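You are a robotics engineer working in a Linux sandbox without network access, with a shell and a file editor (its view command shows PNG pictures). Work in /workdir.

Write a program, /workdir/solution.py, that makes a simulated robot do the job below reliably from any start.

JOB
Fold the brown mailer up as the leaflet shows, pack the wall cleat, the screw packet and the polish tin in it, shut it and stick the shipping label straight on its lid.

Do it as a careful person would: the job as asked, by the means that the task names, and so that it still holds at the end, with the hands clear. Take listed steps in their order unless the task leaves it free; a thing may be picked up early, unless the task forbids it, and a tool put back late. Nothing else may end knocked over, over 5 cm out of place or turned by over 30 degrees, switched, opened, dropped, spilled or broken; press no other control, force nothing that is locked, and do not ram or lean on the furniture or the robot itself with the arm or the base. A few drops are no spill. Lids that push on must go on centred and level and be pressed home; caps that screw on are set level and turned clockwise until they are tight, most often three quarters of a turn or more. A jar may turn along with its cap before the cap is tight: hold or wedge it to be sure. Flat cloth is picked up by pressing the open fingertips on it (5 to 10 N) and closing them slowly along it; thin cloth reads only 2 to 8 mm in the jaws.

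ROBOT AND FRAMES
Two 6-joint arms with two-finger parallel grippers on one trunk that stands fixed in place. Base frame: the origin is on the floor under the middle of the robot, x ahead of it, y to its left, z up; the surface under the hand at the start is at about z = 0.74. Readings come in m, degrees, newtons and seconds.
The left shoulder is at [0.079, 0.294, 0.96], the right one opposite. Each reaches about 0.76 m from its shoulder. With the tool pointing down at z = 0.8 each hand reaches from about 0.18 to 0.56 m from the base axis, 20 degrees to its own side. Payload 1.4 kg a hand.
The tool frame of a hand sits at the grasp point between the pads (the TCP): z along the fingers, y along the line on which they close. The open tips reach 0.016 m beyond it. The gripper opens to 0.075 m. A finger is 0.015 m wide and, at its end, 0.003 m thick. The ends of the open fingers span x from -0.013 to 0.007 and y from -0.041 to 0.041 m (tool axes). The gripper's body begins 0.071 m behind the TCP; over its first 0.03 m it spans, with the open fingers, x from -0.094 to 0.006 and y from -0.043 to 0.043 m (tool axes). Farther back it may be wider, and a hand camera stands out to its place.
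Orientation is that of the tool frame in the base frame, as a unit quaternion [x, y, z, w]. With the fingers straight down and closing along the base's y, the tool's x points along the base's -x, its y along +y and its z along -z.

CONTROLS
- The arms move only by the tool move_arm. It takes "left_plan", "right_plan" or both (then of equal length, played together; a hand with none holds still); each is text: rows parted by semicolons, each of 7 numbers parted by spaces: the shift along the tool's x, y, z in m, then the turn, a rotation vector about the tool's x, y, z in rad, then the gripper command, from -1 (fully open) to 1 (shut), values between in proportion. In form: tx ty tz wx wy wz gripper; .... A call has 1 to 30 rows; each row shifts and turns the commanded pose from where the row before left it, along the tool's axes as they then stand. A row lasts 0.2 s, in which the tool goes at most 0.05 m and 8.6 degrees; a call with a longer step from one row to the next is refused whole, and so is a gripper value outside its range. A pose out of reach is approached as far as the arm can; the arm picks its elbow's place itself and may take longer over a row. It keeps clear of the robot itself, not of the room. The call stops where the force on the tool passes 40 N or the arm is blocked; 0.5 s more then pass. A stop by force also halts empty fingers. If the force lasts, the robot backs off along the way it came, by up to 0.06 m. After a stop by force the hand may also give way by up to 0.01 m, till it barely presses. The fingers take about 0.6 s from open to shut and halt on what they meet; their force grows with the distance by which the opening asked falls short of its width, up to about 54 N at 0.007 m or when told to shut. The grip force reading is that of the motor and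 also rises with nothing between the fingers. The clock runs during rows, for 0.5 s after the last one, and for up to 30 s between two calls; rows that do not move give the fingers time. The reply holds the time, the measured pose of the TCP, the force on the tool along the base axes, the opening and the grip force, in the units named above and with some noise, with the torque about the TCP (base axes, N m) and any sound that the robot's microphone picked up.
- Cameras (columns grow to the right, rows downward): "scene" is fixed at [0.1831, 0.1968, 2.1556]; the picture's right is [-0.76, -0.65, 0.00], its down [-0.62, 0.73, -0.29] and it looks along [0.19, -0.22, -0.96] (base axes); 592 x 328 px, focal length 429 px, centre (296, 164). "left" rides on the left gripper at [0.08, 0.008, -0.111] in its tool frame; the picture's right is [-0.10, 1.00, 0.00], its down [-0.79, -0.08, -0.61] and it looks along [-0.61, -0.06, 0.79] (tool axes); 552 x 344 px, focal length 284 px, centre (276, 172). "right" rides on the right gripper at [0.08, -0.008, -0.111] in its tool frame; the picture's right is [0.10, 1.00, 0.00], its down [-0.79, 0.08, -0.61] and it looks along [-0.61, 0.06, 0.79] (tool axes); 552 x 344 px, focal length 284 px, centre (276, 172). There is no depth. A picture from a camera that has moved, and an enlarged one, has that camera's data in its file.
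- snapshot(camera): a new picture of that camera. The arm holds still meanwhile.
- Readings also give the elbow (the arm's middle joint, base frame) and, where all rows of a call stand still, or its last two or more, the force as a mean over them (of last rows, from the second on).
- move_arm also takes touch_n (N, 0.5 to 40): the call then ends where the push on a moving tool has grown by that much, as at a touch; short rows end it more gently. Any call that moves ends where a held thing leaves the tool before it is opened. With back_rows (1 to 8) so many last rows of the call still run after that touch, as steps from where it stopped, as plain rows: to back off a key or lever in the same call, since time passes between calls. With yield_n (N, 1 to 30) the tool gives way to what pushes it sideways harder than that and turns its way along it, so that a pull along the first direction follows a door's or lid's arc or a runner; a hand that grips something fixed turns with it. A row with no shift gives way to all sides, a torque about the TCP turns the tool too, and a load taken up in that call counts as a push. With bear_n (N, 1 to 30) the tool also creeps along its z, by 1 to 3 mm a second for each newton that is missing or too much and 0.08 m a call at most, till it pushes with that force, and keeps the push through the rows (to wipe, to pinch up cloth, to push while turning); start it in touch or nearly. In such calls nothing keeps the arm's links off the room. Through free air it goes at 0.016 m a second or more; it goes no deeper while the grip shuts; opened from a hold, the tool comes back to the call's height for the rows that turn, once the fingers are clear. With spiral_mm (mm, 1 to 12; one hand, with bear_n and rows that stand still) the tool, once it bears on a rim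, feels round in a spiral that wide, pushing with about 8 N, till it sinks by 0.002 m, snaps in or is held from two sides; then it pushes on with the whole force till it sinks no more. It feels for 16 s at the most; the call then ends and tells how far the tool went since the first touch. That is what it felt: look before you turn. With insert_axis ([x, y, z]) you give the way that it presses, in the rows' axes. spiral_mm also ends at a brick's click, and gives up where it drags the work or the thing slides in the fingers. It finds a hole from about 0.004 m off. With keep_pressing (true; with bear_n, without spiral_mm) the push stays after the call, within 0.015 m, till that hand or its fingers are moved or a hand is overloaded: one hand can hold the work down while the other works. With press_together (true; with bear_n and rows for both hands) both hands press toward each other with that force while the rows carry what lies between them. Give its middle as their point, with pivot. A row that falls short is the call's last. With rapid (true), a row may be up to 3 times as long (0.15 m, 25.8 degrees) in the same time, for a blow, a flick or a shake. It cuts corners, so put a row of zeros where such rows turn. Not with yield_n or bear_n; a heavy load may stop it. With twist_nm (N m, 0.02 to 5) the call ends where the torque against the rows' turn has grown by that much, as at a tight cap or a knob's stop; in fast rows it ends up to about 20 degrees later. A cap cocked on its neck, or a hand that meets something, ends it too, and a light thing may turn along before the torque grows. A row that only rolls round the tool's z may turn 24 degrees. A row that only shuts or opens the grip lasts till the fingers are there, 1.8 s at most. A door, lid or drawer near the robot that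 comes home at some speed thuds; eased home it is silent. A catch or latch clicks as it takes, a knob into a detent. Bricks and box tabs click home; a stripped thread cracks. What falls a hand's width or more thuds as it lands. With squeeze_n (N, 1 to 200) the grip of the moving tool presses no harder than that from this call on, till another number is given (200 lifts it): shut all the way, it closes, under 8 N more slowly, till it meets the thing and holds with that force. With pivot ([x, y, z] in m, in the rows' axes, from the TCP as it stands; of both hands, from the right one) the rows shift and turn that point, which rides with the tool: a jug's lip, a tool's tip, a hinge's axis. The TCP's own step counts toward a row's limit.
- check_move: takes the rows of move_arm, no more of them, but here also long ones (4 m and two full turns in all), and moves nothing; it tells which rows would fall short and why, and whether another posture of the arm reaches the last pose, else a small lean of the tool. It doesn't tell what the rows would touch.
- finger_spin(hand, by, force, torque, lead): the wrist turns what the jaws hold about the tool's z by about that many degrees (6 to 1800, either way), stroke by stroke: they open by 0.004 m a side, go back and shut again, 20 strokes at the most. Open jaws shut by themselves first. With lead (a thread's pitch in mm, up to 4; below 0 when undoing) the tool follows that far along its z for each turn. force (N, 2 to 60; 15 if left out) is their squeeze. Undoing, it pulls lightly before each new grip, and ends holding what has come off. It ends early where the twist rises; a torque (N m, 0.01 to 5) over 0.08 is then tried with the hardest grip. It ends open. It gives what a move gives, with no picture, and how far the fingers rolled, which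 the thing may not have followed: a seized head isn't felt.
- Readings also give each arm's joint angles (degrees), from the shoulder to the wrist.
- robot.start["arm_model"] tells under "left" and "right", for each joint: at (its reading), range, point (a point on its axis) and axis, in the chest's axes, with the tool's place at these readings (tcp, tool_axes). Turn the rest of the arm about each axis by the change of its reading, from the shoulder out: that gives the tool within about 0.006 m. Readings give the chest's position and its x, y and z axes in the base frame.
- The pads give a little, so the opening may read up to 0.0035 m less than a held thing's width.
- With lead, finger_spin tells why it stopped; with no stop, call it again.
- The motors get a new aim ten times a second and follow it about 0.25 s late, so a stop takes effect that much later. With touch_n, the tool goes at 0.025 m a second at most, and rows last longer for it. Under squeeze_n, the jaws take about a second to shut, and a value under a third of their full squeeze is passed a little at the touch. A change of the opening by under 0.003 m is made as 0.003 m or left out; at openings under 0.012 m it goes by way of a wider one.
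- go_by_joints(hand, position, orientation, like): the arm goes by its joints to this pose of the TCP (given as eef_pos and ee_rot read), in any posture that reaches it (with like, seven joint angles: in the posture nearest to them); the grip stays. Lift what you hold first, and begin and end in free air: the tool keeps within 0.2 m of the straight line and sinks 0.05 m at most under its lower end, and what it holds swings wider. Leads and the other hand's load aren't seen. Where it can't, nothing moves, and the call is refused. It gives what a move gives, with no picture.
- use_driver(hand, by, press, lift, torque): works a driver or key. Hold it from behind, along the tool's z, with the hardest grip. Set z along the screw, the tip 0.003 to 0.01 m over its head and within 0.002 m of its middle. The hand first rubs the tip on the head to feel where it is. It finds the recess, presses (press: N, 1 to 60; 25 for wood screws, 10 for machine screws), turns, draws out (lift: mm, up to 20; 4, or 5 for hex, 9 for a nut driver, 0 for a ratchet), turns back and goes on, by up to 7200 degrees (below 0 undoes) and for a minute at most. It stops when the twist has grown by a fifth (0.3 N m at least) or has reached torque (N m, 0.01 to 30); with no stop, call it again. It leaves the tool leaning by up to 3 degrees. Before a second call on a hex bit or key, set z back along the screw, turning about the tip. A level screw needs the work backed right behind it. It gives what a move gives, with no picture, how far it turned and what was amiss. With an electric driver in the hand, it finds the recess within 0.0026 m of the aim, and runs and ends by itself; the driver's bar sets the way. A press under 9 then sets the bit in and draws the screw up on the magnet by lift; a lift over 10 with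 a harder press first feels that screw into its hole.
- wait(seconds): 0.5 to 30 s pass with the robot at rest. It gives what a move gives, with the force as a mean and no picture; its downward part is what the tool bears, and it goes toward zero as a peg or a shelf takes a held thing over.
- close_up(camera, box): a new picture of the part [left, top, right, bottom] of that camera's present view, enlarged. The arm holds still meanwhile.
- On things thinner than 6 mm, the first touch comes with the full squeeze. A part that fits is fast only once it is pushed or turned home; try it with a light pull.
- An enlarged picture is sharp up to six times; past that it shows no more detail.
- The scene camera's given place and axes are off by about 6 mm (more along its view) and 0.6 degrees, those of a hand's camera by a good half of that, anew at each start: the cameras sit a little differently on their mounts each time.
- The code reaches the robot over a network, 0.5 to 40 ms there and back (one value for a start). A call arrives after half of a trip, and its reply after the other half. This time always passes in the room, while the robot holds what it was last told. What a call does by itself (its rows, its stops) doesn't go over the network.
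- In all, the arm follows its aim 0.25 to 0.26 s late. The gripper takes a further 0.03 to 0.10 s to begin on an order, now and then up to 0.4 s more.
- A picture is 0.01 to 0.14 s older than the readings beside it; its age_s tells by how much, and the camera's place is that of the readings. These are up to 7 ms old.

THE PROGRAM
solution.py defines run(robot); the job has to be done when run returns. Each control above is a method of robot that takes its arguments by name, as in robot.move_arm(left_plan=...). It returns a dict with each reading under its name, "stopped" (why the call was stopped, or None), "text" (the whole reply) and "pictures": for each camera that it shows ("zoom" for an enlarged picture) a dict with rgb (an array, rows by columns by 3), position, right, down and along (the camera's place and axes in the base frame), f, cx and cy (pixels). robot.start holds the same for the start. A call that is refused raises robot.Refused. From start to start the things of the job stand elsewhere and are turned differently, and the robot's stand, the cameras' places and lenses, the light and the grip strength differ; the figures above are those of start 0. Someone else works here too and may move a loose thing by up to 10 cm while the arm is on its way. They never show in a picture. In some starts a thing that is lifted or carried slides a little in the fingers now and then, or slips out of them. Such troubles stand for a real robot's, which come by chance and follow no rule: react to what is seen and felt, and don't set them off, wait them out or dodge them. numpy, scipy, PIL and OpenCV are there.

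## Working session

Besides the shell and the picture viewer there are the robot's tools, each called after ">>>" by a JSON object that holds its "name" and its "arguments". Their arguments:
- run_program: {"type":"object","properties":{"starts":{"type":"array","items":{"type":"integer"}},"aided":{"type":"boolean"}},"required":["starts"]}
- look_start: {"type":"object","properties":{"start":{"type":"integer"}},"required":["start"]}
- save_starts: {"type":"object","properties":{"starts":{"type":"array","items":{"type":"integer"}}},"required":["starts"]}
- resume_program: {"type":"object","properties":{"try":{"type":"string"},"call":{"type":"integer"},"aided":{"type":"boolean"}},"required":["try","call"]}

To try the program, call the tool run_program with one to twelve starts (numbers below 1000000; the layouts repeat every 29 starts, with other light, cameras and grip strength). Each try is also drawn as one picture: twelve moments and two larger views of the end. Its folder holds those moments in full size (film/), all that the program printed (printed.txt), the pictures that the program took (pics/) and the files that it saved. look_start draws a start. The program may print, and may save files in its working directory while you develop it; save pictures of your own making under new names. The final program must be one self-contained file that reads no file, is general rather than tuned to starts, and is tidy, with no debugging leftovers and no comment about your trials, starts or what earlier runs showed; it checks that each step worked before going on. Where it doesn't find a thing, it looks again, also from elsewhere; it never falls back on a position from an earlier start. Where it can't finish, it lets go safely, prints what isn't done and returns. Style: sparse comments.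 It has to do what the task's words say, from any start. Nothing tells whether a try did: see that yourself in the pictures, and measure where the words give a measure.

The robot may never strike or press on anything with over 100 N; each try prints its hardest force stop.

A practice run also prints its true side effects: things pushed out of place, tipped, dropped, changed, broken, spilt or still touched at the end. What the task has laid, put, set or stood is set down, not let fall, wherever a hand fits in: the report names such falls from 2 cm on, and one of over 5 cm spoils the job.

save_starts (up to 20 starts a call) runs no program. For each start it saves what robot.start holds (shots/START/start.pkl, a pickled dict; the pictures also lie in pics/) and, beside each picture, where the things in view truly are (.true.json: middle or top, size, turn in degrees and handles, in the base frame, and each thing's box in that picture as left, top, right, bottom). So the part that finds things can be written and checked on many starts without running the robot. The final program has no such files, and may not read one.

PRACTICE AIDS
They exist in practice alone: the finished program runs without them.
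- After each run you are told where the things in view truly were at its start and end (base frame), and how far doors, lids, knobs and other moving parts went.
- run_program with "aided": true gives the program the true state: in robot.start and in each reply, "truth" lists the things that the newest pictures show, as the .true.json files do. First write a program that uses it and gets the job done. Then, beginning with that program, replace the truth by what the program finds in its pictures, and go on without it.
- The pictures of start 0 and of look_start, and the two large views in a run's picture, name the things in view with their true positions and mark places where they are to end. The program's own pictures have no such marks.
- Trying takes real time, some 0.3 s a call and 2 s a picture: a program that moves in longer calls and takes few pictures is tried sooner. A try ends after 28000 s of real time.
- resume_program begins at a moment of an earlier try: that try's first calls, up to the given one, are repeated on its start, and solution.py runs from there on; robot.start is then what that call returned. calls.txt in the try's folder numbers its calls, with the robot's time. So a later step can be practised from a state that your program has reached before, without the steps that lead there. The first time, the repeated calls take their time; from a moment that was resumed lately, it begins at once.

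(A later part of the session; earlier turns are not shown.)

```bash
cd /workdir && cat src/e_rig.py
```

```text
# ---------------------------------------------------------------- moving

DOWN = axes(-EZ, -EX)


def leaning(yaw, lean):
    """Hand axes with the fingers leaning toward a heading, closing level and across it."""
    return turn(EZ, yaw) @ turn(EY, -lean) @ DOWN


def grip_for(width):
    return float(np.clip(1 - 2 * width / JAW, -1, 1))


class Rig:
    """The robot in calibrated coordinates."""

    def __init__(self, robot):
        self.robot, self.reply = robot, robot.start
        self.arm = {hand: Arm(hand, robot.start) for hand in HANDS}
        self.aim = {hand: self.read(hand) for hand in HANDS}
        self.grip = dict.fromkeys(HANDS, -1.0)
        self.bench, self.laden, self.clicks, self.halted = None, False, 0, set()
        pictures = robot.start['pictures']
        self.gain = {camera: balance(picture['rgb']) for camera, picture in pictures.items()}
        self.scene = View(pictures['scene'])
        for hand in HANDS:
            self.arm[hand].camera = inv(self.read(hand)) @ View(pictures[hand]).given

    def read(self, hand):
        return pose(Rotation.from_quat(self.reply[hand + '_ee_rot']).as_matrix(), self.reply[hand + '_eef_pos'])

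    def where(self, hand):
        return self.arm[hand].to_true(self.read(hand))

    def goal(self, hand):
        return self.arm[hand].to_true(self.aim[hand])

    def force(self, hand):
        return np.array(self.reply.get(hand + '_mean force', self.reply[hand + '_contact_force']))

    def width(self, hand):
        return self.reply[hand + '_grip_width']

    def ease(self, hand, T, mailer=None, jaw=JAW, spare=0):
        """The least of a hand's room to the things about it (mm; they may come nearer by spare) and to its joints' ends."""
        arm = self.arm[hand]
        centres, radii = arm.spheres(T, jaw)
        radii = radii - (np.linalg.norm(centres - T[:3, 3], axis=1) < 0.025 + jaw / 2) * 8 * MM
        trunk = np.maximum(centres[:, 0] - 0.162, centres[:, 2] - 0.862)
        rooms = [(trunk - radii).min(), (centres[:, 2] - radii - TABLE)[2 * len(FINGER):].min()]
        rooms += [thing.clearance(centres, radii) + spare * MM for thing in (mailer, self.bench) if thing]
        return min(min(rooms) / MM, 3 * arm.room(T))

    def move(self, paths, step=0.04, swing=7.5, rest=0, **options):
        """Plays lists of poses, or of (pose, jaw width), one list for each hand."""
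        tracks = {hand: [] for hand in paths}
        last = {hand: self.goal(hand) for hand in paths}
        for k in range(max(map(len, paths.values()))):
            legs, count = {}, 1
            for hand, path in paths.items():
                target = path[min(k, len(path) - 1)]
                if isinstance(target, tuple):
                    target, self.grip[hand] = target[0], grip_for(target[1])
                d = gap(last[hand], target)
                count = max(count, int(np.ceil(max(norm(d[:3]) / step, np.degrees(norm(d[3:])) / swing) - 1e-3)))
                legs[hand] = target
            for hand, target in legs.items():
                tracks[hand] += [(self.arm[hand].to_read(blend(last[hand], target, (i + 1) / count)), self.grip[hand])
                                 for i in range(count)]
                last[hand] = target
        for track in tracks.values():
            track += track[-1:] * rest
        self.play(tracks, **options)

    def play(self, tracks, **options):
        while any(tracks.values()):
            plans, aim = {}, dict(self.aim)
            for hand, track in tracks.items():
                rows = []
                for target, grip in track[:30]:
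                    d = gap(aim[hand], target)
                    d *= min(1, 0.0495 / (norm(d[:3]) + 1e-9), 0.149 / (norm(d[3:]) + 1e-9))
                    rows.append(' '.join(f'{v:.6f}' for v in (*d, grip)))
                    aim[hand] = aim[hand] @ nudge(d)
                plans[hand + '_plan'] = ';'.join(rows)
            try:
                self.reply = self.robot.move_arm(**plans, **options)
            except self.robot.Refused as refusal:
                raise Trouble(f'a move was refused: {refusal}') from None
            self.aim, done, stopped, text = aim, 30, self.reply['stopped'], self.reply['text']
            self.clicks += text.count('click')
            if stopped or 'out of reach' in text:
                self.aim |= {hand: self.read(hand) for hand in tracks}
                self.halted |= set(tracks)
                slipped = re.search(r'row (\d+).*left the tool', stopped or '')
                short = re.search(r'out of reach.*?row (\d+).*short by ([\d.]+) m and ([\d.]+)', text)
                if slipped and not self.laden:
                    done = int(slipped[1])
                elif short and not stopped and float(short[2]) < 0.013 and float(short[3]) < 8:
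                    done = int(short[1])
                else:
                    raise Trouble(stopped or 'a pose was out of reach')
            for track in tracks.values():
                del track[:done]

    def anchor(self):
        """After a stop the commanded pose is known only roughly; a move by the joints sets it anew."""
        for hand in sorted(self.halted):
            T = self.aim[hand]
            try:
                self.reply = self.robot.go_by_joints(hand=hand, position=T[:3, 3].tolist(), like=list(self.reply[hand + '_joint angles']),
                                                     orientation=Rotation.from_matrix(T[:3, :3]).as_quat().tolist())
            except self.robot.Refused:
                continue
            self.halted.remove(hand)

    def go(self, hand, *path, **options):
        self.move({hand: list(path)}, **options)

    def pause(self, seconds):
        self.reply = self.robot.wait(seconds=seconds)

    def look(self, camera, box=None):
        if box is None:
            picture = self.robot.snapshot(camera=camera)['pictures'][camera]
        else:
            picture = self.robot.close_up(camera=camera, box=[int(v) for v in box])['pictures']['zoom']
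        if self.gain[camera] is None:
            self.gain[camera] = balance(picture['rgb'])
        view = View(picture, self.gain[camera])
        if camera == 'scene':
            view.T = self.scene.T
        else:
            arm = self.arm[camera]
            view.read = view.given @ inv(arm.camera)
            view.hand = arm.to_true(view.read)
            view.T = view.hand @ arm.camera @ arm.mount
        return view

    def zoom(self, points, margin=0.02):
        """An enlarged picture of the scene camera that holds these points."""
        pixels = self.scene.project(points)
        pad = margin * self.scene.f / norm(np.mean(points, 0) - self.scene.T[:3, 3])
        size = self.scene.size
        half = size / 2 * np.clip(((np.ptp(pixels, axis=0) + 2 * pad) / size).max(), 1 / 6, 1)
        middle = np.clip((pixels.min(0) + pixels.max(0)) / 2, half, size - half)
        return self.look('scene', np.r_[middle - half, middle + half])


def parked(hand):
    return tool(turn(EZ, SIDE[hand] * 5) @ DOWN, (0.27, SIDE[hand] * 0.32, 0.96))


def apart(rig, left, right):
    """The room between the two arms at these poses (mm)."""
    (a, r), (b, s) = rig.arm['left'].spheres(left, 0), rig.arm['right'].spheres(right, 0.01)
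    return (np.linalg.norm(a[:, None] - b, axis=2) - r[:, None] - s).min() / MM


def settle(rig, hand, T, jaw, tolerance=2 * MM, extra=(0, 0, 0)):
    """Brings the fingertips to T; returns the shift that makes up for the joints' sag."""
    extra = vec(*extra)
    for _ in range(3):
        rig.go(hand, (shifted(T, extra), jaw), step=0.015, rest=1)
        short = apply(T, TIP) - apply(rig.where(hand), TIP)
        if norm(short) < tolerance:
            break
        extra += 0.8 * short
    return extra


def bear_down(rig, poses, extra, force):
    """Sets hands down at poses on a surface and lowers their shifts until each one bears on it."""
    rig.move({hand: [shifted(T, extra[hand])] for hand, T in poses.items()}, step=0.006)
    for _ in range(5):
        rig.move({hand: [shifted(rig.arm[hand].pushing(T, -EZ * force, CORNER), extra[hand])] for hand, T in poses.items()},
                 step=0.005, rest=2)
        light = [hand for hand in poses if rig.force(hand)[2] < force + 1.5]
        if not light:
            break
        for hand in light:
            extra[hand] = extra[hand] - EZ * 1.5 * MM


def travel(rig, hand, target, mailer=None, jaw=None):
    """Goes to a pose by the roomiest of a few ways, turning as the joints would."""
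    arm, start = rig.arm[hand], rig.goal(hand)
    a, b, shift = arm.inverse(start)[0], arm.inverse(target)[0], target[:3, 3] - start[:3, 3]
    shares = np.linspace(0, 1, 3 + int(max(norm(shift) / 0.03, np.degrees(np.abs(b - a)).max() / 6.5)))[1:]
    line = [pose(arm.forward(a + t * (b - a))[:3, :3], start[:3, 3] + t * shift) for t in shares[:-1]]
    other, best = {OTHER[hand]: rig.goal(OTHER[hand])}, (-np.inf, None)
    for z, (x, y) in itertools.product((0, 0.05), ((0, 0), (0, 0.05), (-0.05, 0.1), (-0.08, 0), (0.05, 0))):
        way = [shifted(T, np.sin(np.pi * t) * vec(x, arm.side * y, z)) for T, t in zip(line, shares)]
        least = min(min(rig.ease(hand, T, mailer), apart(rig, **other, **{hand: T})) for T in way)
        if least > best[0] + 3:
            best = (least, way)
        if least > 30:
            break
    dbg_travel(hand, best[0])
    rig.go(hand, *[T if jaw is None else (T, jaw) for T in best[1] + [target]], rest=1)


def free_hands(rig, mailer):
    """Opens the fingers a little, backs them out of whatever they were at and brings the hands home."""
    rig.laden = False
    for hand in HANDS:
        for way in (-rig.where(hand)[:3, 2] * 0.06, EZ * 0.06, EZ * 0.1):
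            T = rig.where(hand)
            if norm(T[:3, 3] - parked(hand)[:3, 3]) < 0.02:
                break
            try:
                rig.go(hand, (T, min(rig.width(hand) + 0.014, JAW)), rest=2, squeeze_n=200)
                rig.go(hand, shifted(T, way), step=0.012)
                travel(rig, hand, parked(hand), mailer, JAW)
            except Trouble:
                continue


def observe(rig, mailer, *free):
    """Looks where the mailer lies now and how the named panels stand."""
    def fit(guess):
        view = rig.zoom(np.vstack([rim_points(guess), rim_points(guess.folded(dict.fromkeys(free[:1], 0)))]))
        seen, share = refit([view], guess, free)
        for name in free:
            angle = fold_angle(view, seen, name, seen.angles[name] + np.arange(-100, 41, 5))
            if abs(angle - seen.angles[name]) > 20:
                seen, share = max((seen, share), refit([view], seen.folded({name: angle}), free), key=lambda found: found[1])
        return seen, share

    seen, share = fit(mailer)
    if share < 0.45:
        guess, _ = find_mailer(rig.look('scene'), mailer, range(-60, 61, 3))
        seen, share = max((seen, share), fit(guess), key=lambda found: found[1])
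    dbg_seen(rig, seen, share, free)
    if share < 0.17:
        raise Trouble('the mailer does not look as it should')
    return seen
```

```bash
cd /workdir && cat src/f_plan.py src/h_pack.py
```

```text
# ---------------------------------------------------------------- laying out the work

PIVOT = vec(0, 60, 0) * MM  # the flat blank turns about this point in the least room
CARRY_LEANS = (0, 10, 20, 30)
LEANS = {'wall cleat': (8, 16, 24), 'screw packet': (0, 8, 16, 24), 'polish tin': (12, 18)}


class Ground:
    """A map of how far each place on the table is from some outlines."""

    STEP, LOW = 3 * MM, vec(0, -0.8)

    def __init__(self, outlines):
        free = np.ones((500, 340), np.uint8)
        for outline in outlines:
            cv2.fillPoly(free, [np.round((outline[:, :2] - self.LOW) / self.STEP).astype(np.int32)], 0)
        self.map = (cv2.distanceTransform(free, cv2.DIST_L2, 5) - cv2.distanceTransform(1 - free, cv2.DIST_L2, 5)) * self.STEP

    def room(self, points):
        """The least distance of a set of points, or of each of several sets."""
        cells = (points[..., :2] - self.LOW) / self.STEP
        return map_coordinates(self.map, [cells[..., 1], cells[..., 0]], order=1, mode='nearest').min(-1, initial=1)


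def footprint(name, place):
    corners = apply(place, item_outline(name))
    return np.concatenate([np.linspace(a, b, 1 + int(norm(b - a) / 0.012), endpoint=False)
                           for a, b in zip(corners, np.roll(corners, -1, 0))])


def others(bench, name):
    return [footprint(other, place) for other, place in bench.items.items() if other != name]


def lying(mailer):
    return [corners for corners in mailer.corners().values() if corners[:, 2].min() < TABLE + THICK]


class Stations:
    """Where the mailer lies for each stage of the job."""

    def __init__(self, bench):
        feeder = apply(bench.label, flat(np.vstack([FEEDER, rectangle(LABEL)])))[:, 1].max()
        x = max(0.378, bench.front + 0.05)
        y = min(max(0, feeder + 0.275), bench.left - 0.355)
        self.flat = on_table(min(0.352, bench.back - 0.345), y, -90)
        self.folding = on_table(x, y, -90)
        self.last_wall = on_table(x, max(y + 0.06, feeder + 0.375), -90)
        self.packing = on_table(x - 0.005, max(y - 0.04, feeder + 0.2, -0.11), -70)
        self.shutting = on_table(0.378, max(0, feeder + 0.28), -90)


def blank_route(bench, start, goal):
    """Places along which the flat blank gets to its goal with the most room."""
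    a, b = apply(start, PIVOT), apply(goal, PIVOT)
    shortest = wrap(heading(goal) - heading(start))
    best = (-np.inf, None)
    for angle, x, y, early in itertools.product({shortest, shortest - 360 * np.sign(shortest)}, (0, 0.03, 0.06),
                                                (0, -0.02, 0.02), (0, 0.5, 1)):
        if abs(angle) > 250:
            continue
        via = b + vec(x, y, 0)
        first = np.sign(angle) * min(abs(angle), 50) * early
        stages = [(a, 0), (via, first), (via, angle), (b, angle)]
        route = [start]
        for (p, u), (q, v) in zip(stages, stages[1:]):
            count = int(np.ceil(max(norm(q - p) / 0.02, abs(v - u) / 6)))
            route += [tool(turn(EZ, u + t * (v - u)) @ start[:3, :3], p + t * (q - p), PIVOT)
                      for t in np.linspace(0, 1, count + 1)[1:]]
        rims = [apply(place, RIM[::3]) for place in route[1:] or route]
        room = min(min(bench.clearance(rim, 0), rim[:, 0].min() - 0.11, bench.left + 0.01 - rim[:, 1].max()) for rim in rims)
        score = 10 * min(room, 0.02) - 0.5 * np.vstack(rims)[:, 1].max() - 0.001 * len(route)
        if score > best[0]:
            best = (score, route)
    return best[1]


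def grasp_room(rig, name, T, mailer, ground, play=0.02):
    """How much room the left hand has to come down round an item (mm)."""
    jaw = ITEMS[name][0] * MM + play
    points = rig.arm['left'].spheres(T, jaw)[0]
    crowd = 20 + (ground.room(points[points[:, 2] < TABLE + THICK + 4 * MM]) - 4 * MM) / MM
    return min(rig.ease('left', T, mailer, jaw), rig.ease('left', shifted(T, EZ * 0.07), mailer), 4 * crowd - 60)


def best_grasp(rig, name, place, mailer, leans):
    """The roomiest pose in which the left hand takes an item, with its lean; or None."""
    ground = Ground(others(rig.bench, name) + lying(mailer))
    yaws = range(-105, 106, 15) if name == 'polish tin' else (heading(place) + 90, heading(place) - 90)
    options = [(tool(leaning(yaw, lean), place[:3, 3]), lean) for yaw in yaws for lean in leans]
    rooms = [min(grasp_room(rig, name, T, mailer, ground), 60) - 0.2 * lean for T, lean in options]
    return options[int(np.argmax(rooms))] if max(rooms) > 12 else None


def drag_path(rig, name, place, mailer):
    """The shortest way along which an item can slide to where the hand can take it: shifts, or None."""
    bench, step, half = rig.bench, 0.01, 30
    shifts = grid((-half * step,) * 2, ((half + 0.5) * step,) * 2, step, 0)
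    feet = footprint(name, place) + shifts[:, :, None]
    room = np.min([Ground(others(bench, name) + lying(mailer)).room(feet), bench.left - feet[..., 1].max(-1),
                   feet[..., 0].min(-1) - bench.front], 0)
    least = min(room[half, half] - 2 * MM, 0.01)
    queue, seen = [(0, [(half, half)])], set()
    while queue:
        cost, cells = heapq.heappop(queue)
        here = cells[-1]
        if here in seen:
            continue
        seen.add(here)
        shift = shifts[here]
        if norm(shift) > 0.03 and room[here] > 0.015 and here[0] % 2 == here[1] % 2 == 0 and all(
                best_grasp(rig, name, shifted(place, shift - unit(shift) * lag), mailer, CARRY_LEANS) for lag in (-0.005, 0.01)):
            return [shifts[cell] for cell in cells[:0:-2]][::-1]
        for move in itertools.product((-1, 0, 1), repeat=2):
            cell = (here[0] + move[0], here[1] + move[1])
            if cell not in seen and 0 <= min(cell) and max(cell) <= 2 * half and room[cell] > least:
                heapq.heappush(queue, (cost + norm(move) * (1 + 200 * max(0.025 - room[cell], 0)), cells + [cell]))
    return None


class Staging:
    """Chooses how to get the items out of the blank's way, to places from where they can be packed."""

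    def __init__(self, rig, mailer, box, route=(), stations=()):
        self.rig, self.mailer, self.box = rig, mailer, box
        self.swept, self.work = (Ground([corners for place in places for corners in lying(Mailer(place))])
                                 for places in (route, stations))

    def room(self, foot):
        return min(self.swept.room(foot) - 0.012, self.work.room(foot) - 0.026)

    def suits(self, name, place):
        return self.room(footprint(name, place)) > 0 and best_grasp(self.rig, name, place, self.box, LEANS[name])

    def spot(self, name, lean, before=np.inf):
        """The foremost free place along the table's left edge, or None."""
        bench = self.rig.bench
        ground, spots = Ground(others(bench, name) + lying(self.mailer)), []
        for x, y, yaw in itertools.product(np.arange(bench.front + 0.03, min(before, 0.62), 0.01),
                                           bench.left - np.arange(0.033, 0.3, 0.01), (0, -30, 30, -60)):
            place = on_table(x, y, yaw + 90)
            foot = footprint(name, place)
            room = min(self.room(foot) - 0.005, ground.room(foot) - 0.014, bench.left - 0.005 - foot[:, 1].max(),
                       foot[:, 0].min() - bench.front - 0.003)
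            if room > 0:
                spots.append((x - 0.5 * y + abs(yaw) / 1500 - 2 * min(room, 0.008), yaw, place))
        for _, yaw, place in sorted(spots, key=lambda spot: spot[0]):
            if (grasp_room(self.rig, name, tool(leaning(yaw, lean), place[:3, 3]), self.mailer, ground) > 20
                    and self.suits(name, place)):
                return place
        return None

    def next_move(self):
        """An item with its grasp and the place to carry it to, or with no grasp and the shifts to drag it by."""
        rig, items = self.rig, self.rig.bench.items
        names = sorted(items, key=lambda name: items[name][0, 3])
        amiss = [name for name in names if not self.suits(name, items[name])]
        grasps = {name: best_grasp(rig, name, items[name], self.mailer, CARRY_LEANS) for name in names}
        for name in sorted(names, key=lambda name: (name not in amiss, bool(grasps[name]))) * bool(amiss):
            if grasps[name]:
                goal = self.spot(name, grasps[name][1], np.inf if name in amiss else items[name][0, 3] - 0.025)
            else:
                goal = drag_path(rig, name, items[name], self.mailer)
            if goal is not None:
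                return name, grasps[name], goal
        return None


# ---------------------------------------------------------------- sliding, carrying and packing

SURE = 0.75  # how well a shape must fit for an item to count as found
PRESSES = ((15, 0), (27, 0), (39, 0), (39, 90))  # lean and roll; leaning more, the pads would not touch
BERTHS = {'wall cleat': (0, 36, 90, 21), 'screw packet': (-44, -14, 90, 0), 'polish tin': (38, -25, 0, 0)}


def following(rig, hand, points, mailer, presses):
    """The longest run of poses, all leaning alike, that puts a hand's shut fingers on these points; and its merit."""
    best = ([], 0)
    for yaw, (lean, roll) in itertools.product((-20, -50, 10), presses):
        poses = [tool(leaning(SIDE[hand] * yaw, lean) @ turn(EZ, SIDE[hand] * roll), point, CORNER) for point in points]
        rooms = list(itertools.takewhile(lambda room: room > 7, (rig.ease(hand, T, mailer, 0) for T in poses)))
        merit = min(rooms + [36]) / 12 - lean / 30 - abs(roll) / 90
        if len(rooms) + merit > len(best[0]) + best[1]:
            best = (poses[:len(rooms)], merit)
    return best


def shove(rig, route, holds, mailer=None, presses=PRESSES, force=4):
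    """Presses fingertips on a thing and slides it along as much of a route as they can follow.

    Each of the holds names a spot on the thing for one hand or for both; the best one is used."""
    best = (-np.inf, None)
    for hold in holds:
        paths, merits = zip(*[following(rig, hand, [apply(T, spot) for T in route], mailer, presses)
                              for hand, spot in hold.items()])
        stages = list(itertools.takewhile(lambda poses: len(poses) == 1 or apart(rig, *poses) > 30, zip(*paths)))
        score = len(stages) + min(merits) - (100 * norm(hold['left'][:2]) if len(hold) == 1 else 0)
        if len(stages) > 1 and score > best[0]:
            best = (score, dict(zip(hold, zip(*stages))))
    paths = best[1]
    if paths is None:
        raise Trouble('no hand reaches the thing to slide it')

    def dragging(hand, A, B):
        way = unit(B[:3, 3] - A[:3, 3] - EZ * 0.2 * MM)
        return shifted(rig.arm[hand].pushing(shifted(B, way * 5 * MM), force * (0.9 * way - EZ), CORNER), EZ * extra[hand][2])

    extra = {}
    for hand, path in paths.items():
        travel(rig, hand, shifted(path[0], EZ * 0.04), mailer, 0)
        extra[hand] = settle(rig, hand, shifted(path[0], EZ * 0.008), 0)
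    bear_down(rig, {hand: path[0] for hand, path in paths.items()}, extra, force)
    dbg_note('shove', len(paths['left']), len(route), *[((apply(rig.where(h), TIP) - apply(p[0], TIP)) * 1000, rig.force(h), round(np.degrees(np.arccos(-p[0][2, 2]))), extra[h] * 1000) for h, p in paths.items()])
    rig.move({hand: [dragging(hand, A, B) for A, B in zip(path, path[1:])] for hand, path in paths.items()}, step=0.011, rest=1)
    dbg_note('  end', *[((apply(rig.where(h), TIP) - apply(p[-1], TIP)) * 1000, rig.force(h)) for h, p in paths.items()], route[len(paths['left']) - 1][:2, 3] * 1000, heading(route[len(paths['left']) - 1]))
    rig.move({hand: [shifted(rig.where(hand), EZ * 0.06)] for hand in paths}, step=0.015)
    for hand in paths:
        travel(rig, hand, parked(hand), mailer, JAW)


def two_holds(middle, reach, angles):
    return [{hand: middle + SIDE[hand] * reach * vec(cosd(a), sind(a), 0) for hand in HANDS} for a in angles]


def move_box(rig, mailer, place):
    side = Side(rig, mailer, 'right')
    grip_wall(side)
    slide(rig, mailer, place, 'right')
    let_go(side, 0.04, 0.085)
    side.go(parked('right'))


def locate_items(rig, names, mailer):
    """Finds items from above or with the left hand's camera, which moves on while one stays hidden."""
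    bench, missing = rig.bench, list(names)
    for aside in (vec(0, 0, 0), vec(-0.01, -0.14, 0.01), vec(0.07, 0.04, 0), vec(-0.06, 0.02, 0)):
        travel(rig, 'left', shifted(parked('left'), aside), mailer, JAW)
        views = [rig.look('left'), rig.look('scene')]
        for name in list(missing):
            place, fit = max((find_item(view, name, bench) for view in views), key=lambda found: found[1])
            dbg_item(rig, name, place, fit)
            if fit > SURE:
                if norm(place[:3, 3] - bench.sightings.get(name, 0)) > 0.006:  # else a closer look may know better
                    bench.items[name], bench.sightings[name] = place, place[:3, 3]
                missing.remove(name)
        if not missing:
            return
    raise Trouble(f'the {missing[0]} is not to be seen')


def look_closely(rig, name, T, mailer):
    """Looks at an item from above a pose of the left hand, and tells whether it showed."""
    place = rig.bench.items[name]
    travel(rig, 'left', shifted(T, EZ * 0.07 + T[:3, 0] * 0.025), mailer, JAW)
    seen, fit = find_item(rig.look('left'), name, rig.bench)
    dbg_item(rig, name, seen, fit)
    if fit > SURE:
        rig.bench.items[name] = seen
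        if norm(seen[:3, 3] - place[:3, 3]) > 0.015:
            raise Trouble(f'the {name} is no longer where it was')
    return fit > SURE


def lower_round(rig, name, T, jaw):
    """Brings the open fingers down round an item, stepping aside where one lands on it; returns their shift from T."""
    extra = settle(rig, 'left', shifted(T, EZ * 0.022), jaw, 3 * MM)
    for _ in range(3):
        for height in (12, 7, 3):
            rig.go('left', shifted(T, extra + EZ * height * MM), step=0.006, rest=2)
            dbg_note('  lower', height, (apply(rig.where('left'), TIP) - apply(T, TIP)) * 1000, rig.force('left'), np.cross(T[:3, 1], EZ) @ rig.reply['left_ft_torque'])
            if rig.force('left')[2] > 12:
                break
        else:
            return extra
        blocked = np.sign(np.cross(T[:3, 1], EZ) @ rig.reply['left_ft_torque'])
        rig.go('left', shifted(T, extra + EZ * 0.022), step=0.01)
        extra = extra + T[:3, 1] * blocked * 6 * MM
        rig.go('left', shifted(T, extra + EZ * 0.022), rest=1)
    raise Trouble(f'the fingers do not get down round the {name}')


def pick(rig, name, T, mailer):
    """Grips an item with the left hand, whose pose T is set right by a last look and returned."""
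    width, before = ITEMS[name][0] * MM, rig.bench.items[name]
    if not look_closely(rig, name, T, mailer):
        raise Trouble(f'the {name} does not show from close by')
    place, ground = rig.bench.items[name], Ground(others(rig.bench, name) + lying(mailer))
    twist = 0 if name == 'polish tin' else wrap(heading(place) - heading(before), 180)
    T = tool(turn(EZ, twist) @ T[:3, :3], place[:3, 3] + EZ * MM)
    jaw = min(width + next((play for play in (0.03, 0.025) if grasp_room(rig, name, T, mailer, ground, play) > 20), 0.02), JAW)
    extra = lower_round(rig, name, T, jaw)
    for roll in (0, 4, -4):  # a finger that is off the table slides up the cleat's bevel
        bear_down(rig, {'left': about(apply(T, TIP), T[:3, 0], roll) @ T}, {'left': extra}, 3.5)
        dbg_note('low', (apply(rig.where('left'), TIP) - apply(T, TIP)) * 1000, rig.force('left'))
        if apply(rig.where('left'), TIP)[2] > TABLE + 0.006:
            raise Trouble(f'the fingers do not get down round the {name}')
        rig.go('left', (rig.goal('left'), 0), rest=6, squeeze_n=30)
        dbg_note('held', rig.width('left') * 1000)
        if not is_held(rig, name):
            break
        if rig.width('left') > width - 3 * MM:
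            rig.laden = True
            return T
        rig.go('left', (rig.goal('left'), jaw), rest=3)
    raise Trouble(f'the {name} is not firmly in the fingers')


def is_held(rig, name):
    return rig.grip['left'] == 1 and -8 < rig.width('left') / MM - ITEMS[name][0] < 3


def set_down(rig, name, T, mailer):
    travel(rig, 'left', shifted(T, EZ * 0.035), mailer)
    extra = settle(rig, 'left', shifted(T, EZ * 0.012), 0, 3 * MM)
    rig.go('left', shifted(T, extra + EZ * 2 * MM), step=0.005, rest=1)
    dbg_note('set', (apply(rig.where('left'), TIP) - apply(T, TIP)) * 1000, rig.force('left'))
    rig.laden = False
    rig.go('left', (rig.goal('left'), ITEMS[name][0] * MM + 0.016), rest=3, squeeze_n=200)
    rig.go('left', shifted(T, extra + EZ * 0.06), step=0.015)


def carry(rig, name, grasp, mailer, goal=None):
    """Takes an item to a place on the table or, with no place given, into the box; failing that, back."""
    T = pick(rig, name, grasp[0], mailer)
    try:
        rig.go('left', shifted(T, EZ * 0.01), shifted(T, EZ * 0.035), step=0.012)
        if goal is None:
            put_in(rig, mailer, name, grasp[1])
        else:
            set_down(rig, name, tool(leaning(heading(goal) - 90, grasp[1]), goal[:3, 3] + EZ * MM), mailer)
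    except Trouble:
        if is_held(rig, name):
            rig.go('left', shifted(rig.where('left'), EZ * (0.03 if goal is not None else 0.09)), step=0.015)
            set_down(rig, name, T, mailer)
        raise


def rearrange(rig, mailer, name, grasp, goal):
    """Carries an item to a place or, with no grasp, drags it by some shifts."""
    dbg_note('stage', name, goal[:2, 3] * 1000 if grasp else goal[-1] * 1000)
    if grasp:
        return carry(rig, name, grasp, mailer, goal)
    for T in following(rig, 'left', [rig.bench.items[name][:3, 3] + EZ * THICK], mailer, PRESSES)[0]:
        look_closely(rig, name, T, mailer)
    route = [shifted(rig.bench.items[name], shift) for shift in [np.zeros(3)] + goal]
    shove(rig, route, [{'left': vec(0, share * ITEMS[name][1] * MM, THICK)} for share in (0, -0.3, 0.3)], mailer)


def put_in(rig, mailer, name, lean):
    x, y, yaw, tilt = BERTHS[name]
    level = mailer.place[:3, :3] @ leaning(90 - yaw, lean)
    R = turn(mailer.way(1, 0), tilt) @ level
    width = ITEMS[name][0]

    def raised(z):
        return tool(R, mailer.at(x, y - z * np.tan(np.radians(tilt)), 3 + z + width / 2 * sind(tilt)))

    gate, rim = tool(level, mailer.at(-250, -20, 120)), shifted(raised(105), mailer.way(-70, -10) * MM)
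    travel(rig, 'left', gate, mailer)
    rig.go('left', rim, raised(95), step=0.03, rest=1)
    extra = settle(rig, 'left', raised(28), 0)
    rig.go('left', shifted(raised(2), extra), step=0.007, rest=1)
    dbg_note('down', tipat(rig, mailer, 'left'), rig.force('left'), extra * 1000, rig.width('left') * 1000)
    rig.laden = False
    rig.go('left', (shifted(raised(2), extra), (width + 6 + tilt / 4) * MM), rest=3, squeeze_n=200)
    rig.go('left', shifted(raised(25), extra), step=0.01)
    rig.go('left', raised(95), rim, gate, step=0.03)
    travel(rig, 'left', parked('left'), mailer, JAW)


def share_in_box(view, mailer, name):
    """How much of an item's face the camera sees on the box's floor."""
    step = 2 * MM
    floor = apply(mailer.place, grid((-0.095, -0.062), (0.095, 0.062), step, THICK))
    area = cv2.contourArea(np.float32(item_outline(name)[:, :2]))
    return view.sample(np.float32(item_mask(view, name)), view.project(floor), 0).sum() * step ** 2 / area


def is_packed(rig, mailer, name):
    share = share_in_box(rig.zoom(rim_points(mailer)[RIM_PANEL == 0], 0.04), mailer, name)
    dbg_note('in box', name, round(share, 2))
    return share > 0.3
```

```bash
cd /workdir && cat src/g_fold.py
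```

```text
# ---------------------------------------------------------------- folding

SETTING = 9  # seconds that a crease is held for it to keep most of its fold


class Side:
    """One hand's view of the mailer, in mm: u points from the middle to the hand's side, y to the lid, z up."""

    def __init__(self, rig, mailer, hand):
        self.rig, self.mailer, self.hand, self.s = rig, mailer, hand, -SIDE[hand]

    def at(self, u, y, z, panel='floor'):
        return self.mailer.at(self.s * u, y, z, panel)

    def facing(self, inward=0, away=0, yaw=0):
        """Hand axes: the fingers point inward and away by these angles; at yaw 0 they close along u."""
        R = turn(EY, self.s * inward) @ turn(EX, away) @ turn(EZ, self.s * yaw) @ axes(-EZ, -EY)
        return self.mailer.place[:3, :3] @ R

    def tip(self, R, u, y, z, out=0):
        """The pose with the fingertips' middle, or the point out mm toward the outer finger, at a place."""
        return tool(R, self.at(u, y, z), TIP + EY * SIDE[self.hand] * out * MM)

    def go(self, *path, **options):
        self.rig.go(self.hand, *path, **options)

    def outward(self):
        """The fingertips' u."""
        return self.s * apply(inv(self.mailer.place) @ self.rig.where(self.hand), TIP)[0] / MM


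def hold_down(side, R, u, y, z=2, force=16):
    rig, hand = side.rig, side.hand
    side.go((side.tip(R, u + 8, y + 6, 93 + z), 0), side.tip(R, u, y + 6, 40 + z), rest=1)
    T = side.tip(R, u, y, z)
    side.go(side.tip(R, u, y, 12 + z), T, step=0.012, rest=1)
    asked = force - 5
    for _ in range(3):
        side.go(rig.arm[hand].pushing(T, -EZ * asked), step=0.004, rest=2)
        missing = force + 2 - rig.force(hand)[2]
        if abs(missing) < 3:
            break
        asked += 0.7 * missing
    dbg('held', side)


class Flap:
    """A panel that lies flat, worked by one hand's outer finger. r is measured outward from its hinge."""

    def __init__(self, side, hinge, out, length, push=8):
        self.side, self.hinge, self.out, self.length, self.push = side, vec(*hinge), vec(*out), length, push
        self.yaw = 97  # the tip's lower corner leads

    def finger(self, r, z, lean, jaw, push=(0, 0)):
        side = self.side
        if self.out[0]:
            R, offset = side.facing(lean), jaw / 2
        else:
            R, offset = side.facing(10, lean, self.yaw), -jaw / 2
        T = side.tip(R, *(self.hinge + r * self.out), z, offset)
        force = side.mailer.way(*(-push[0] * self.out * (side.s, 1)), push[1])
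        return side.rig.arm[side.hand].pushing(T, force), jaw * MM

    def beyond(self):
        """How far outside the free edge the outer finger stands (mm)."""
        side = self.side
        off = apply(side.rig.where(side.hand), TIP) - apply(self.finger(self.length, 0, 12, 60)[0], TIP)
        return off @ side.mailer.way(*(self.out * (side.s, 1))) / MM

    def catch(self, low, tries=1):
        """Lifts the free edge with the finger's pad, far enough for it to stay off the table."""
        side, L = self.side, self.length
        side.go(self.finger(L + 7, 40, 12, 60), rest=1)
        side.go(self.finger(L + 7, 4, 12, 60), step=0.012)
        for left in range(tries)[::-1]:
            side.go(self.finger(L + 7, low, 12, 60), step=0.008, rest=1)
            dbg('down', side)
            side.go(self.finger(L, low, 12, 60, (self.push, 0)), step=0.01, rest=min(left, 2))
            dbg_note('beyond', low, self.beyond(), side.rig.force(side.hand))
            if not left or -10 < self.beyond() < 0.5:
                break
            if self.beyond() > 0:  # the table's edge is in the way
                low += 1.3
            else:
                side.go(self.finger(L - 5, 6, 12, 60), self.finger(L + 7, 6, 12, 60), step=0.01)
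                low -= 2.5
        side.go(self.finger(L, low + 20, 12, 60, (self.push, 0)), step=0.001)
        dbg('edge', side)
        side.go(*[self.finger(L * cosd(a), L * sind(a) - 4, 12, np.interp(a, (30, 60), (60, 36)),
                              (np.interp(a, (10, 50), (self.push, 4)), 0)) for a in range(20, 71, 10)], step=0.006)
        dbg('lifted', side)
        side.go(self.finger(L - 5, L - 5, 12, 50), step=0.015)

    def sweep(self, end, grasp=15):
        """Gets a finger under the lifted edge and carries it on round the hinge."""
        self.yaw, path = 88, []
        self.side.go(self.finger(self.length + 12, 45, 12, 60), self.finger(self.length + 8, 4, 12, 60), step=0.015, rest=1)
        dbg('out', self.side)
        for a in np.linspace(20, end, 13):
            lean, jaw = np.interp(a, (20, 80), (12, 36)), np.interp(a, (30, 70), (60, 34))
            slope = max(a, 90 - lean)
            r, z = self.length * vec(cosd(a), sind(a)) - grasp * vec(cosd(slope), sind(slope))
            down = max(a - 80, 0)
            path.append(self.finger(r, max(z, 4), lean, jaw, 4 * vec(cosd(down), -sind(down))))
        self.side.go(*path, step=0.008, rest=1)
        dbg('swept', self.side)

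    def flatten(self):
        r = 22 - self.length
        self.side.go(self.finger(r, 16, 36, 34, (1, -5)), self.finger(r, 9, 36, 34, (0, -12)), step=0.008, rest=2)
        dbg('flat', self.side)
        self.side.go(self.finger(r + 3, 22, 36, 34))

    def leave(self):
        r = 22 - self.length
        self.side.go(self.finger(r + 20, 55, 36, 34), self.finger(r + 55, 90, 25, 34), step=0.02)
        dbg('free', self.side)


def lift_off(side):
    """Takes a holding finger off the floor, away from the front wall."""
    T = side.rig.where(side.hand)
    side.go(*[shifted(T, side.mailer.way(0, y, z) * MM) for y, z in ((0, 10), (12, 20), (14, 60), (10, 110))],
            step=0.015)
    side.go(parked(side.hand))


def withdraw(rig, *hands):
    rig.move({hand: [shifted(rig.goal(hand), EZ * 0.07), parked(hand)] for hand in hands})


def crease_back_ear(rig, mailer, hand):
    side, other = Side(rig, mailer, hand), Side(rig, mailer, OTHER[hand])
    hold_down(other, other.facing(20, 10), 42, 96)
    ear = Flap(side, (100.4, 96), (1, 0), 61)
    ear.catch(-8)
    ear.sweep(140)
    ear.flatten()
    ear.leave()
    withdraw(rig, *HANDS)


def on_ear(side, wall, pitch, spot, dz=0):
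    """The pose that holds the standing back ear at a spot (mm along the wall, mm off it)."""
    y, z = turn(EZ, wall)[:2, :2] @ spot
    return side.tip(side.facing(0, pitch), 100, 65.6 + y, 1.5 + z + dz)


def expect_layers(side, layers, what):
    if not -2 < side.rig.width(side.hand) / MM - 3 * layers < 3:
        raise Trouble(f'the {side.hand} hand has not got {what}')


def pinch_ear(side, wall, spot, pitch=0):
    side.go((on_ear(side, wall, pitch, spot, 55), 0.035), rest=1)
    side.go(on_ear(side, wall, pitch, spot), step=0.02, rest=1)
    side.go((on_ear(side, wall, pitch, spot), 0), rest=4)
    expect_layers(side, 1, 'the back ear')


def swing_back_wall(side, taken, start, end, spot, pitch=0):
    """Swings the wall by its ear, which was taken at some angle; the hand rises where it bears too hard."""
    def held(wall, rise):
        return on_ear(side, wall, pitch + wall - taken, spot, rise - 2.5 * np.clip((wall - taken) / 20, 0, 1))

    rise = (side.rig.goal(side.hand) - held(start, 0))[2, 3] / MM
    for leg in np.array_split(np.linspace(start, end, 9)[1:], 1 + int(max(end - start, 0) / 14)):
        side.go(*[held(wall, rise) for wall in leg], step=0.008, rest=1)
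        rise += max(side.rig.force(side.hand)[2] - 14, 0) / 4
        dbg('swing%d' % leg[-1], side)


def let_go(side, jaw=0.025, back=0.07):
    T = side.rig.goal(side.hand)
    side.go((T, jaw), rest=2)
    side.go(shifted(T, -T[:3, 2] * back), step=0.025)


def slide(rig, mailer, place, *hands):
    shift = place @ inv(mailer.place)
    rig.move({hand: [shift @ rig.goal(hand)] for hand in hands}, step=0.012, swing=3, rest=1)
    mailer.place = place


def crease_back_wall(rig, mailer, place):
    """Also draws the blank to a place while both hands hold it."""
    right, left = Side(rig, mailer, 'right'), Side(rig, mailer, 'left')
    start, pitch = mailer.angles['back'], np.interp(mailer.place[0, 3], (0.275, 0.33), (-22, 0))
    pinch_ear(right, start, (11, 40), pitch)
    swing_back_wall(right, start, start, 48, (11, 40), pitch)
    pinch_ear(left, 48, (30, 38))
    slide(rig, mailer, place @ pose(None, vec(-6, -19, 0) * MM), *HANDS)  # the swings push the blank on by this much
    let_go(right)
    right.go(parked('right'))
    swing_back_wall(left, 48, 48, 94, (30, 38))
    rig.pause(SETTING)
    dbg('94', left)
    swing_back_wall(left, 48, 94, 50, (30, 38))
    let_go(left)
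    left.go(parked('left'))


def ease_front_wall(rig, mailer):
    """Raises the floor from the held front wall, so that the wall then stands off the table."""
    right, left = Side(rig, mailer, 'right'), Side(rig, mailer, 'left')
    back = mailer.angles['back']

    def swing(*angles):
        places = [about(mailer.at(0, -65.6, 1.5), mailer.way(1, 0), a) @ mailer.place for a in angles]
        left.go(*[on_ear(Side(rig, Mailer(place), 'left'), back - 0.4 * a, -0.4 * a, (30, 38))
                  for place, a in zip(places, angles)], step=0.01, rest=1)
        dbg('tilt%d' % angles[-1], left)

    R = right.facing(18, 12, 88)
    hold_down(right, R, 62, -84, z=5)
    pinch_ear(left, back, (30, 38))
    swing(10, 20, 30, 40, 50, 58)
    rig.pause(SETTING)
    swing(50, 40, 30)
    right.go(right.tip(R, 62, -85, 15), right.tip(R, 66, -95, 55), right.tip(R, 80, -95, 100), step=0.015)
    swing(20, 10, 0)
    let_go(left)
    rig.move({hand: [parked(hand)] for hand in HANDS})


def crease_front_wall(rig, mailer, push):
    side, other = Side(rig, mailer, 'right'), Side(rig, mailer, 'left')
    hold_down(other, other.facing(24, -7, 78), 35, 38, force=21)
    wall = Flap(side, (28, -65.6), (0, -1), 68.7, push)
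    if push:
        wall.catch(-3.5, 7)
    else:
        side.go(side.tip(side.facing(10, 12, 88), 28, -110, 90))
    wall.sweep(147)
    rig.pause(SETTING)
    dbg('set', side)
    wall.leave()
    withdraw(rig, *HANDS)


def crease_front_ear(rig, mailer, hand):
    side, other = Side(rig, mailer, hand), Side(rig, mailer, OTHER[hand])
    hold_down(other, other.facing(8, 5), 50, -57)  # this finger also backs the wall
    frame = mailer.folded({'front': 89}).frames()['front']
    R = frame[:3, :3] @ turn(EZ, side.s * 20) @ axes(EY, side.s * EX)

    def jaws(u, far, near, y=-103, push=(0, 0)):
        T = tool(R, apply(frame, vec(side.s * u, y, (far + near) / 2) * MM))
        return rig.arm[hand].pushing(T, frame[:3, :3] @ vec(side.s * push[0], 0, push[1])), (far - near) * MM

    side.go(jaws(150, -22, -42, -150), rest=1)
    side.go(jaws(150, -22, -42), step=0.02, rest=1)
    dbg('behind', side)
    side.go(jaws(151, 12, -20, push=(0, 2)), jaws(139, 28, -22, push=(-1.5, 1)), jaws(120, 38, -22, push=(-2.5, 0)), step=0.008, rest=1)
    dbg('90', side)
    side.go(jaws(102, 42, -14, push=(-2.5, 0)), jaws(88, 38, -4, push=(-2, 0)), jaws(80, 28, 0, push=(-1.5, 0)), jaws(72, 20, 0), step=0.008, rest=1)
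    dbg('150', side)
    side.go(jaws(72, 4, 4), rest=5, squeeze_n=18)
    dbg('shut', side)
    expect_layers(side, 2.3, 'the front ear flat on its wall')
    side.go(jaws(72, 22, 0), rest=1, squeeze_n=200)
    dbg('open', side)
    side.go(jaws(76, 34, 0, -120), jaws(90, 36, -2, -145), jaws(120, 40, -10, -165), step=0.012)
    dbg('free', side)
    side.go(parked(hand))
    lift_off(other)


def roll_side_wall(rig, mailer, hand):
    side, other = Side(rig, mailer, hand), Side(rig, mailer, OTHER[hand])
    level = rig.goal(other.hand)

    def far(u, z, lean, away, jaw=0, push=(0, 0)):
        T = side.tip(side.facing(lean, away), u, -8, z, -jaw / 2)
        return rig.arm[hand].pushing(T, mailer.way(side.s * push[0], 0, push[1])), jaw * MM

    def spot(outer, inner, d=50):
        half = (outer + inner) / 2
        return (vec(103.3, 1.5) + 69.1 * vec(cosd(outer), sind(outer)) + 6.7 * vec(cosd(half), sind(half))
                + d * vec(cosd(inner), sind(inner)) + 4 * vec(sind(inner), -cosd(inner)))

    side.go(far(262, 90, 32, 10))
    for tilt in (9, 12, 15):  # the other hand tips the blank, so that the finger gets under its edge
        side.go(far(264, 10, 32, 10), step=0.02)
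        other.go(about(other.at(103, 0, 0), mailer.way(0, other.s), tilt) @ level, swing=2, rest=1)
        dbg('tilted', side)
        side.go(far(231, 10, 32, 10), step=0.01, rest=1)
        dbg('under', side)
        if side.outward() < 236.5:
            break
    other.go(level, swing=2, rest=1)

    def rolled(outer, inner, d, lean, away, jaw, force=2):
        return far(*spot(outer, inner, d), lean, away, jaw, force * vec(-sind(inner), min(cosd(inner), 0)))

    side.go(far(218, 28, 32, 12, push=(-1, 0)), rolled(35, 60, 48, 32, 16, 20), rolled(55, 80, 42, 32, 20, 40),
            rolled(75, 102, 38, 28, 25, 60), rolled(92, 125, 38, 22, 27, 72), step=0.008, rest=1)
    dbg('90', side)
    side.go(rolled(92, 150, 38, 16, 27, 72, 3), rolled(92, 170, 38, 13, 27, 72, 3), step=0.008, rest=1)
    dbg('168', side)
    side.go(rolled(90, 190, 38, 10, 27, 66, 4), rolled(90, 210, 42, 5, 27, 58, 4), rolled(90, 228, 50, 0, 27, 52, 4),
            step=0.008, rest=1)
    dbg('228', side)
    side.go(far(75, 26, 0, 27, 42), far(88, 24, 0, 27, 22), step=0.008, rest=1)
    dbg('250', side)


def latch_wall(side, clicks):
    """Squeezes a rolled wall and draws its inner layer down until the tabs click home; keeps hold of it."""
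    rig, R = side.rig, side.facing(0, 27)
    for z, squeeze in ((27, 12), (32, 12), (36, 15), (32, 18), (36, 18), (28, 18), (36, 18)):
        side.go((side.tip(R, 99, -8, z), 0.022), step=0.008, rest=1)
        side.go((side.tip(R, 105, -8, z), 0.022), (side.tip(R, 100, -8, z), 0), rest=5, squeeze_n=200)
        dbg('shut', side)
        if rig.width(side.hand) < 0.006:
            raise Trouble(f'the {side.hand} wall has not rolled over')
        if rig.width(side.hand) < 0.012:
            side.go(side.tip(R, 100, -8, z), rest=1, squeeze_n=squeeze)
            side.go(side.tip(R, 100, -8, 11), step=0.002, rest=1)
            dbg('drag', side)
        if rig.clicks > clicks:
            side.go(shifted(rig.where(side.hand), EZ * MM), rest=2, squeeze_n=200)
            return
        side.go((rig.goal(side.hand), 0.022), rest=2)
    raise Trouble(f'the tabs of the {side.hand} wall do not click home')


def is_rolled(side):
    """Whether the table shows where a side wall would lie."""
    points = np.array([side.at(u, y, 10) for u in (140, 152, 164) for y in (-40, -15, 10)])
    return card_evidence(side.rig.zoom(points, 0.1), points).mean() < 0


def astride(side, panel, u, y, far, near, lean, push=(0, 0)):
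    """Pose and jaw width for fingers that lie along a standing panel, far and near mm inside of its outer face."""
    frame = side.mailer.frames()[panel]
    down = 1 if panel == 'front' else -1
    R = frame[:3, :3] @ turn(EZ, side.s * down * lean) @ axes(down * EY, side.s * EX)
    T = tool(R, apply(frame, vec(side.s * u, y, (far + near) / 2) * MM))
    return side.rig.arm[side.hand].pushing(T, frame[:3, :3] @ vec(side.s * push[0], 0, push[1])), (far - near) * MM


def crease_wing(rig, mailer, hand):
    side, other = Side(rig, mailer, hand), Side(rig, mailer, OTHER[hand])
    other.go(astride(other, 'lid', 120, 335, 24, -21, 50))
    other.go(astride(other, 'lid', 55, 280, 24, -21, 50), step=0.02, rest=1)
    other.go(astride(other, 'lid', 55, 280, 1.5, 1.5, 50), rest=4)
    dbg('held', other)
    expect_layers(other, 1, 'the lid')

    def jaws(u, far, near, y=205, push=(0, 0)):
        return astride(side, 'lid', u, y, far, near, 60, push)

    side.go(jaws(190, -15, -35, 240))
    side.go(jaws(140, -15, -35), step=0.02, rest=1)
    dbg('behind', side)
    side.go(jaws(141, 12, -20, push=(0, 2)), jaws(131, 28, -18, push=(-1.5, 1)), jaws(112, 38, -14, push=(-2.5, 0)), step=0.008, rest=1)
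    dbg('90', side)
    side.go(jaws(94, 42, -6, push=(-3, 0)), jaws(80, 38, -2, push=(-2.5, 0)), jaws(72, 28, -2, push=(-1.5, 0)), jaws(62, 20, -2), step=0.008, rest=1)
    dbg('150', side)
    side.go(jaws(62, 4, 4), rest=8, squeeze_n=25)
    dbg('shut', side)
    expect_layers(side, 2, 'the wing flat on the lid')
    side.go(jaws(62, 24, -4), rest=1, squeeze_n=200)
    side.go(jaws(80, 42, -6), jaws(105, 48, -8, 215), jaws(160, 48, -8, 245), step=0.012)
    dbg('free', side)
    side.go(parked(hand))
    let_go(other, 0.04, 0.085)
    other.go(parked(other.hand))


def straddle_wall(side):
    R = side.facing(0, 27)
    side.go((side.tip(R, 100, -40, 110), 0.04))
    side.go(side.tip(R, 100, -8, 35), step=0.02, rest=1)


def grip_wall(side):
    straddle_wall(side)
    side.go((side.rig.goal(side.hand), 0), rest=4)
    expect_layers(side, 3, 'the side wall')
```

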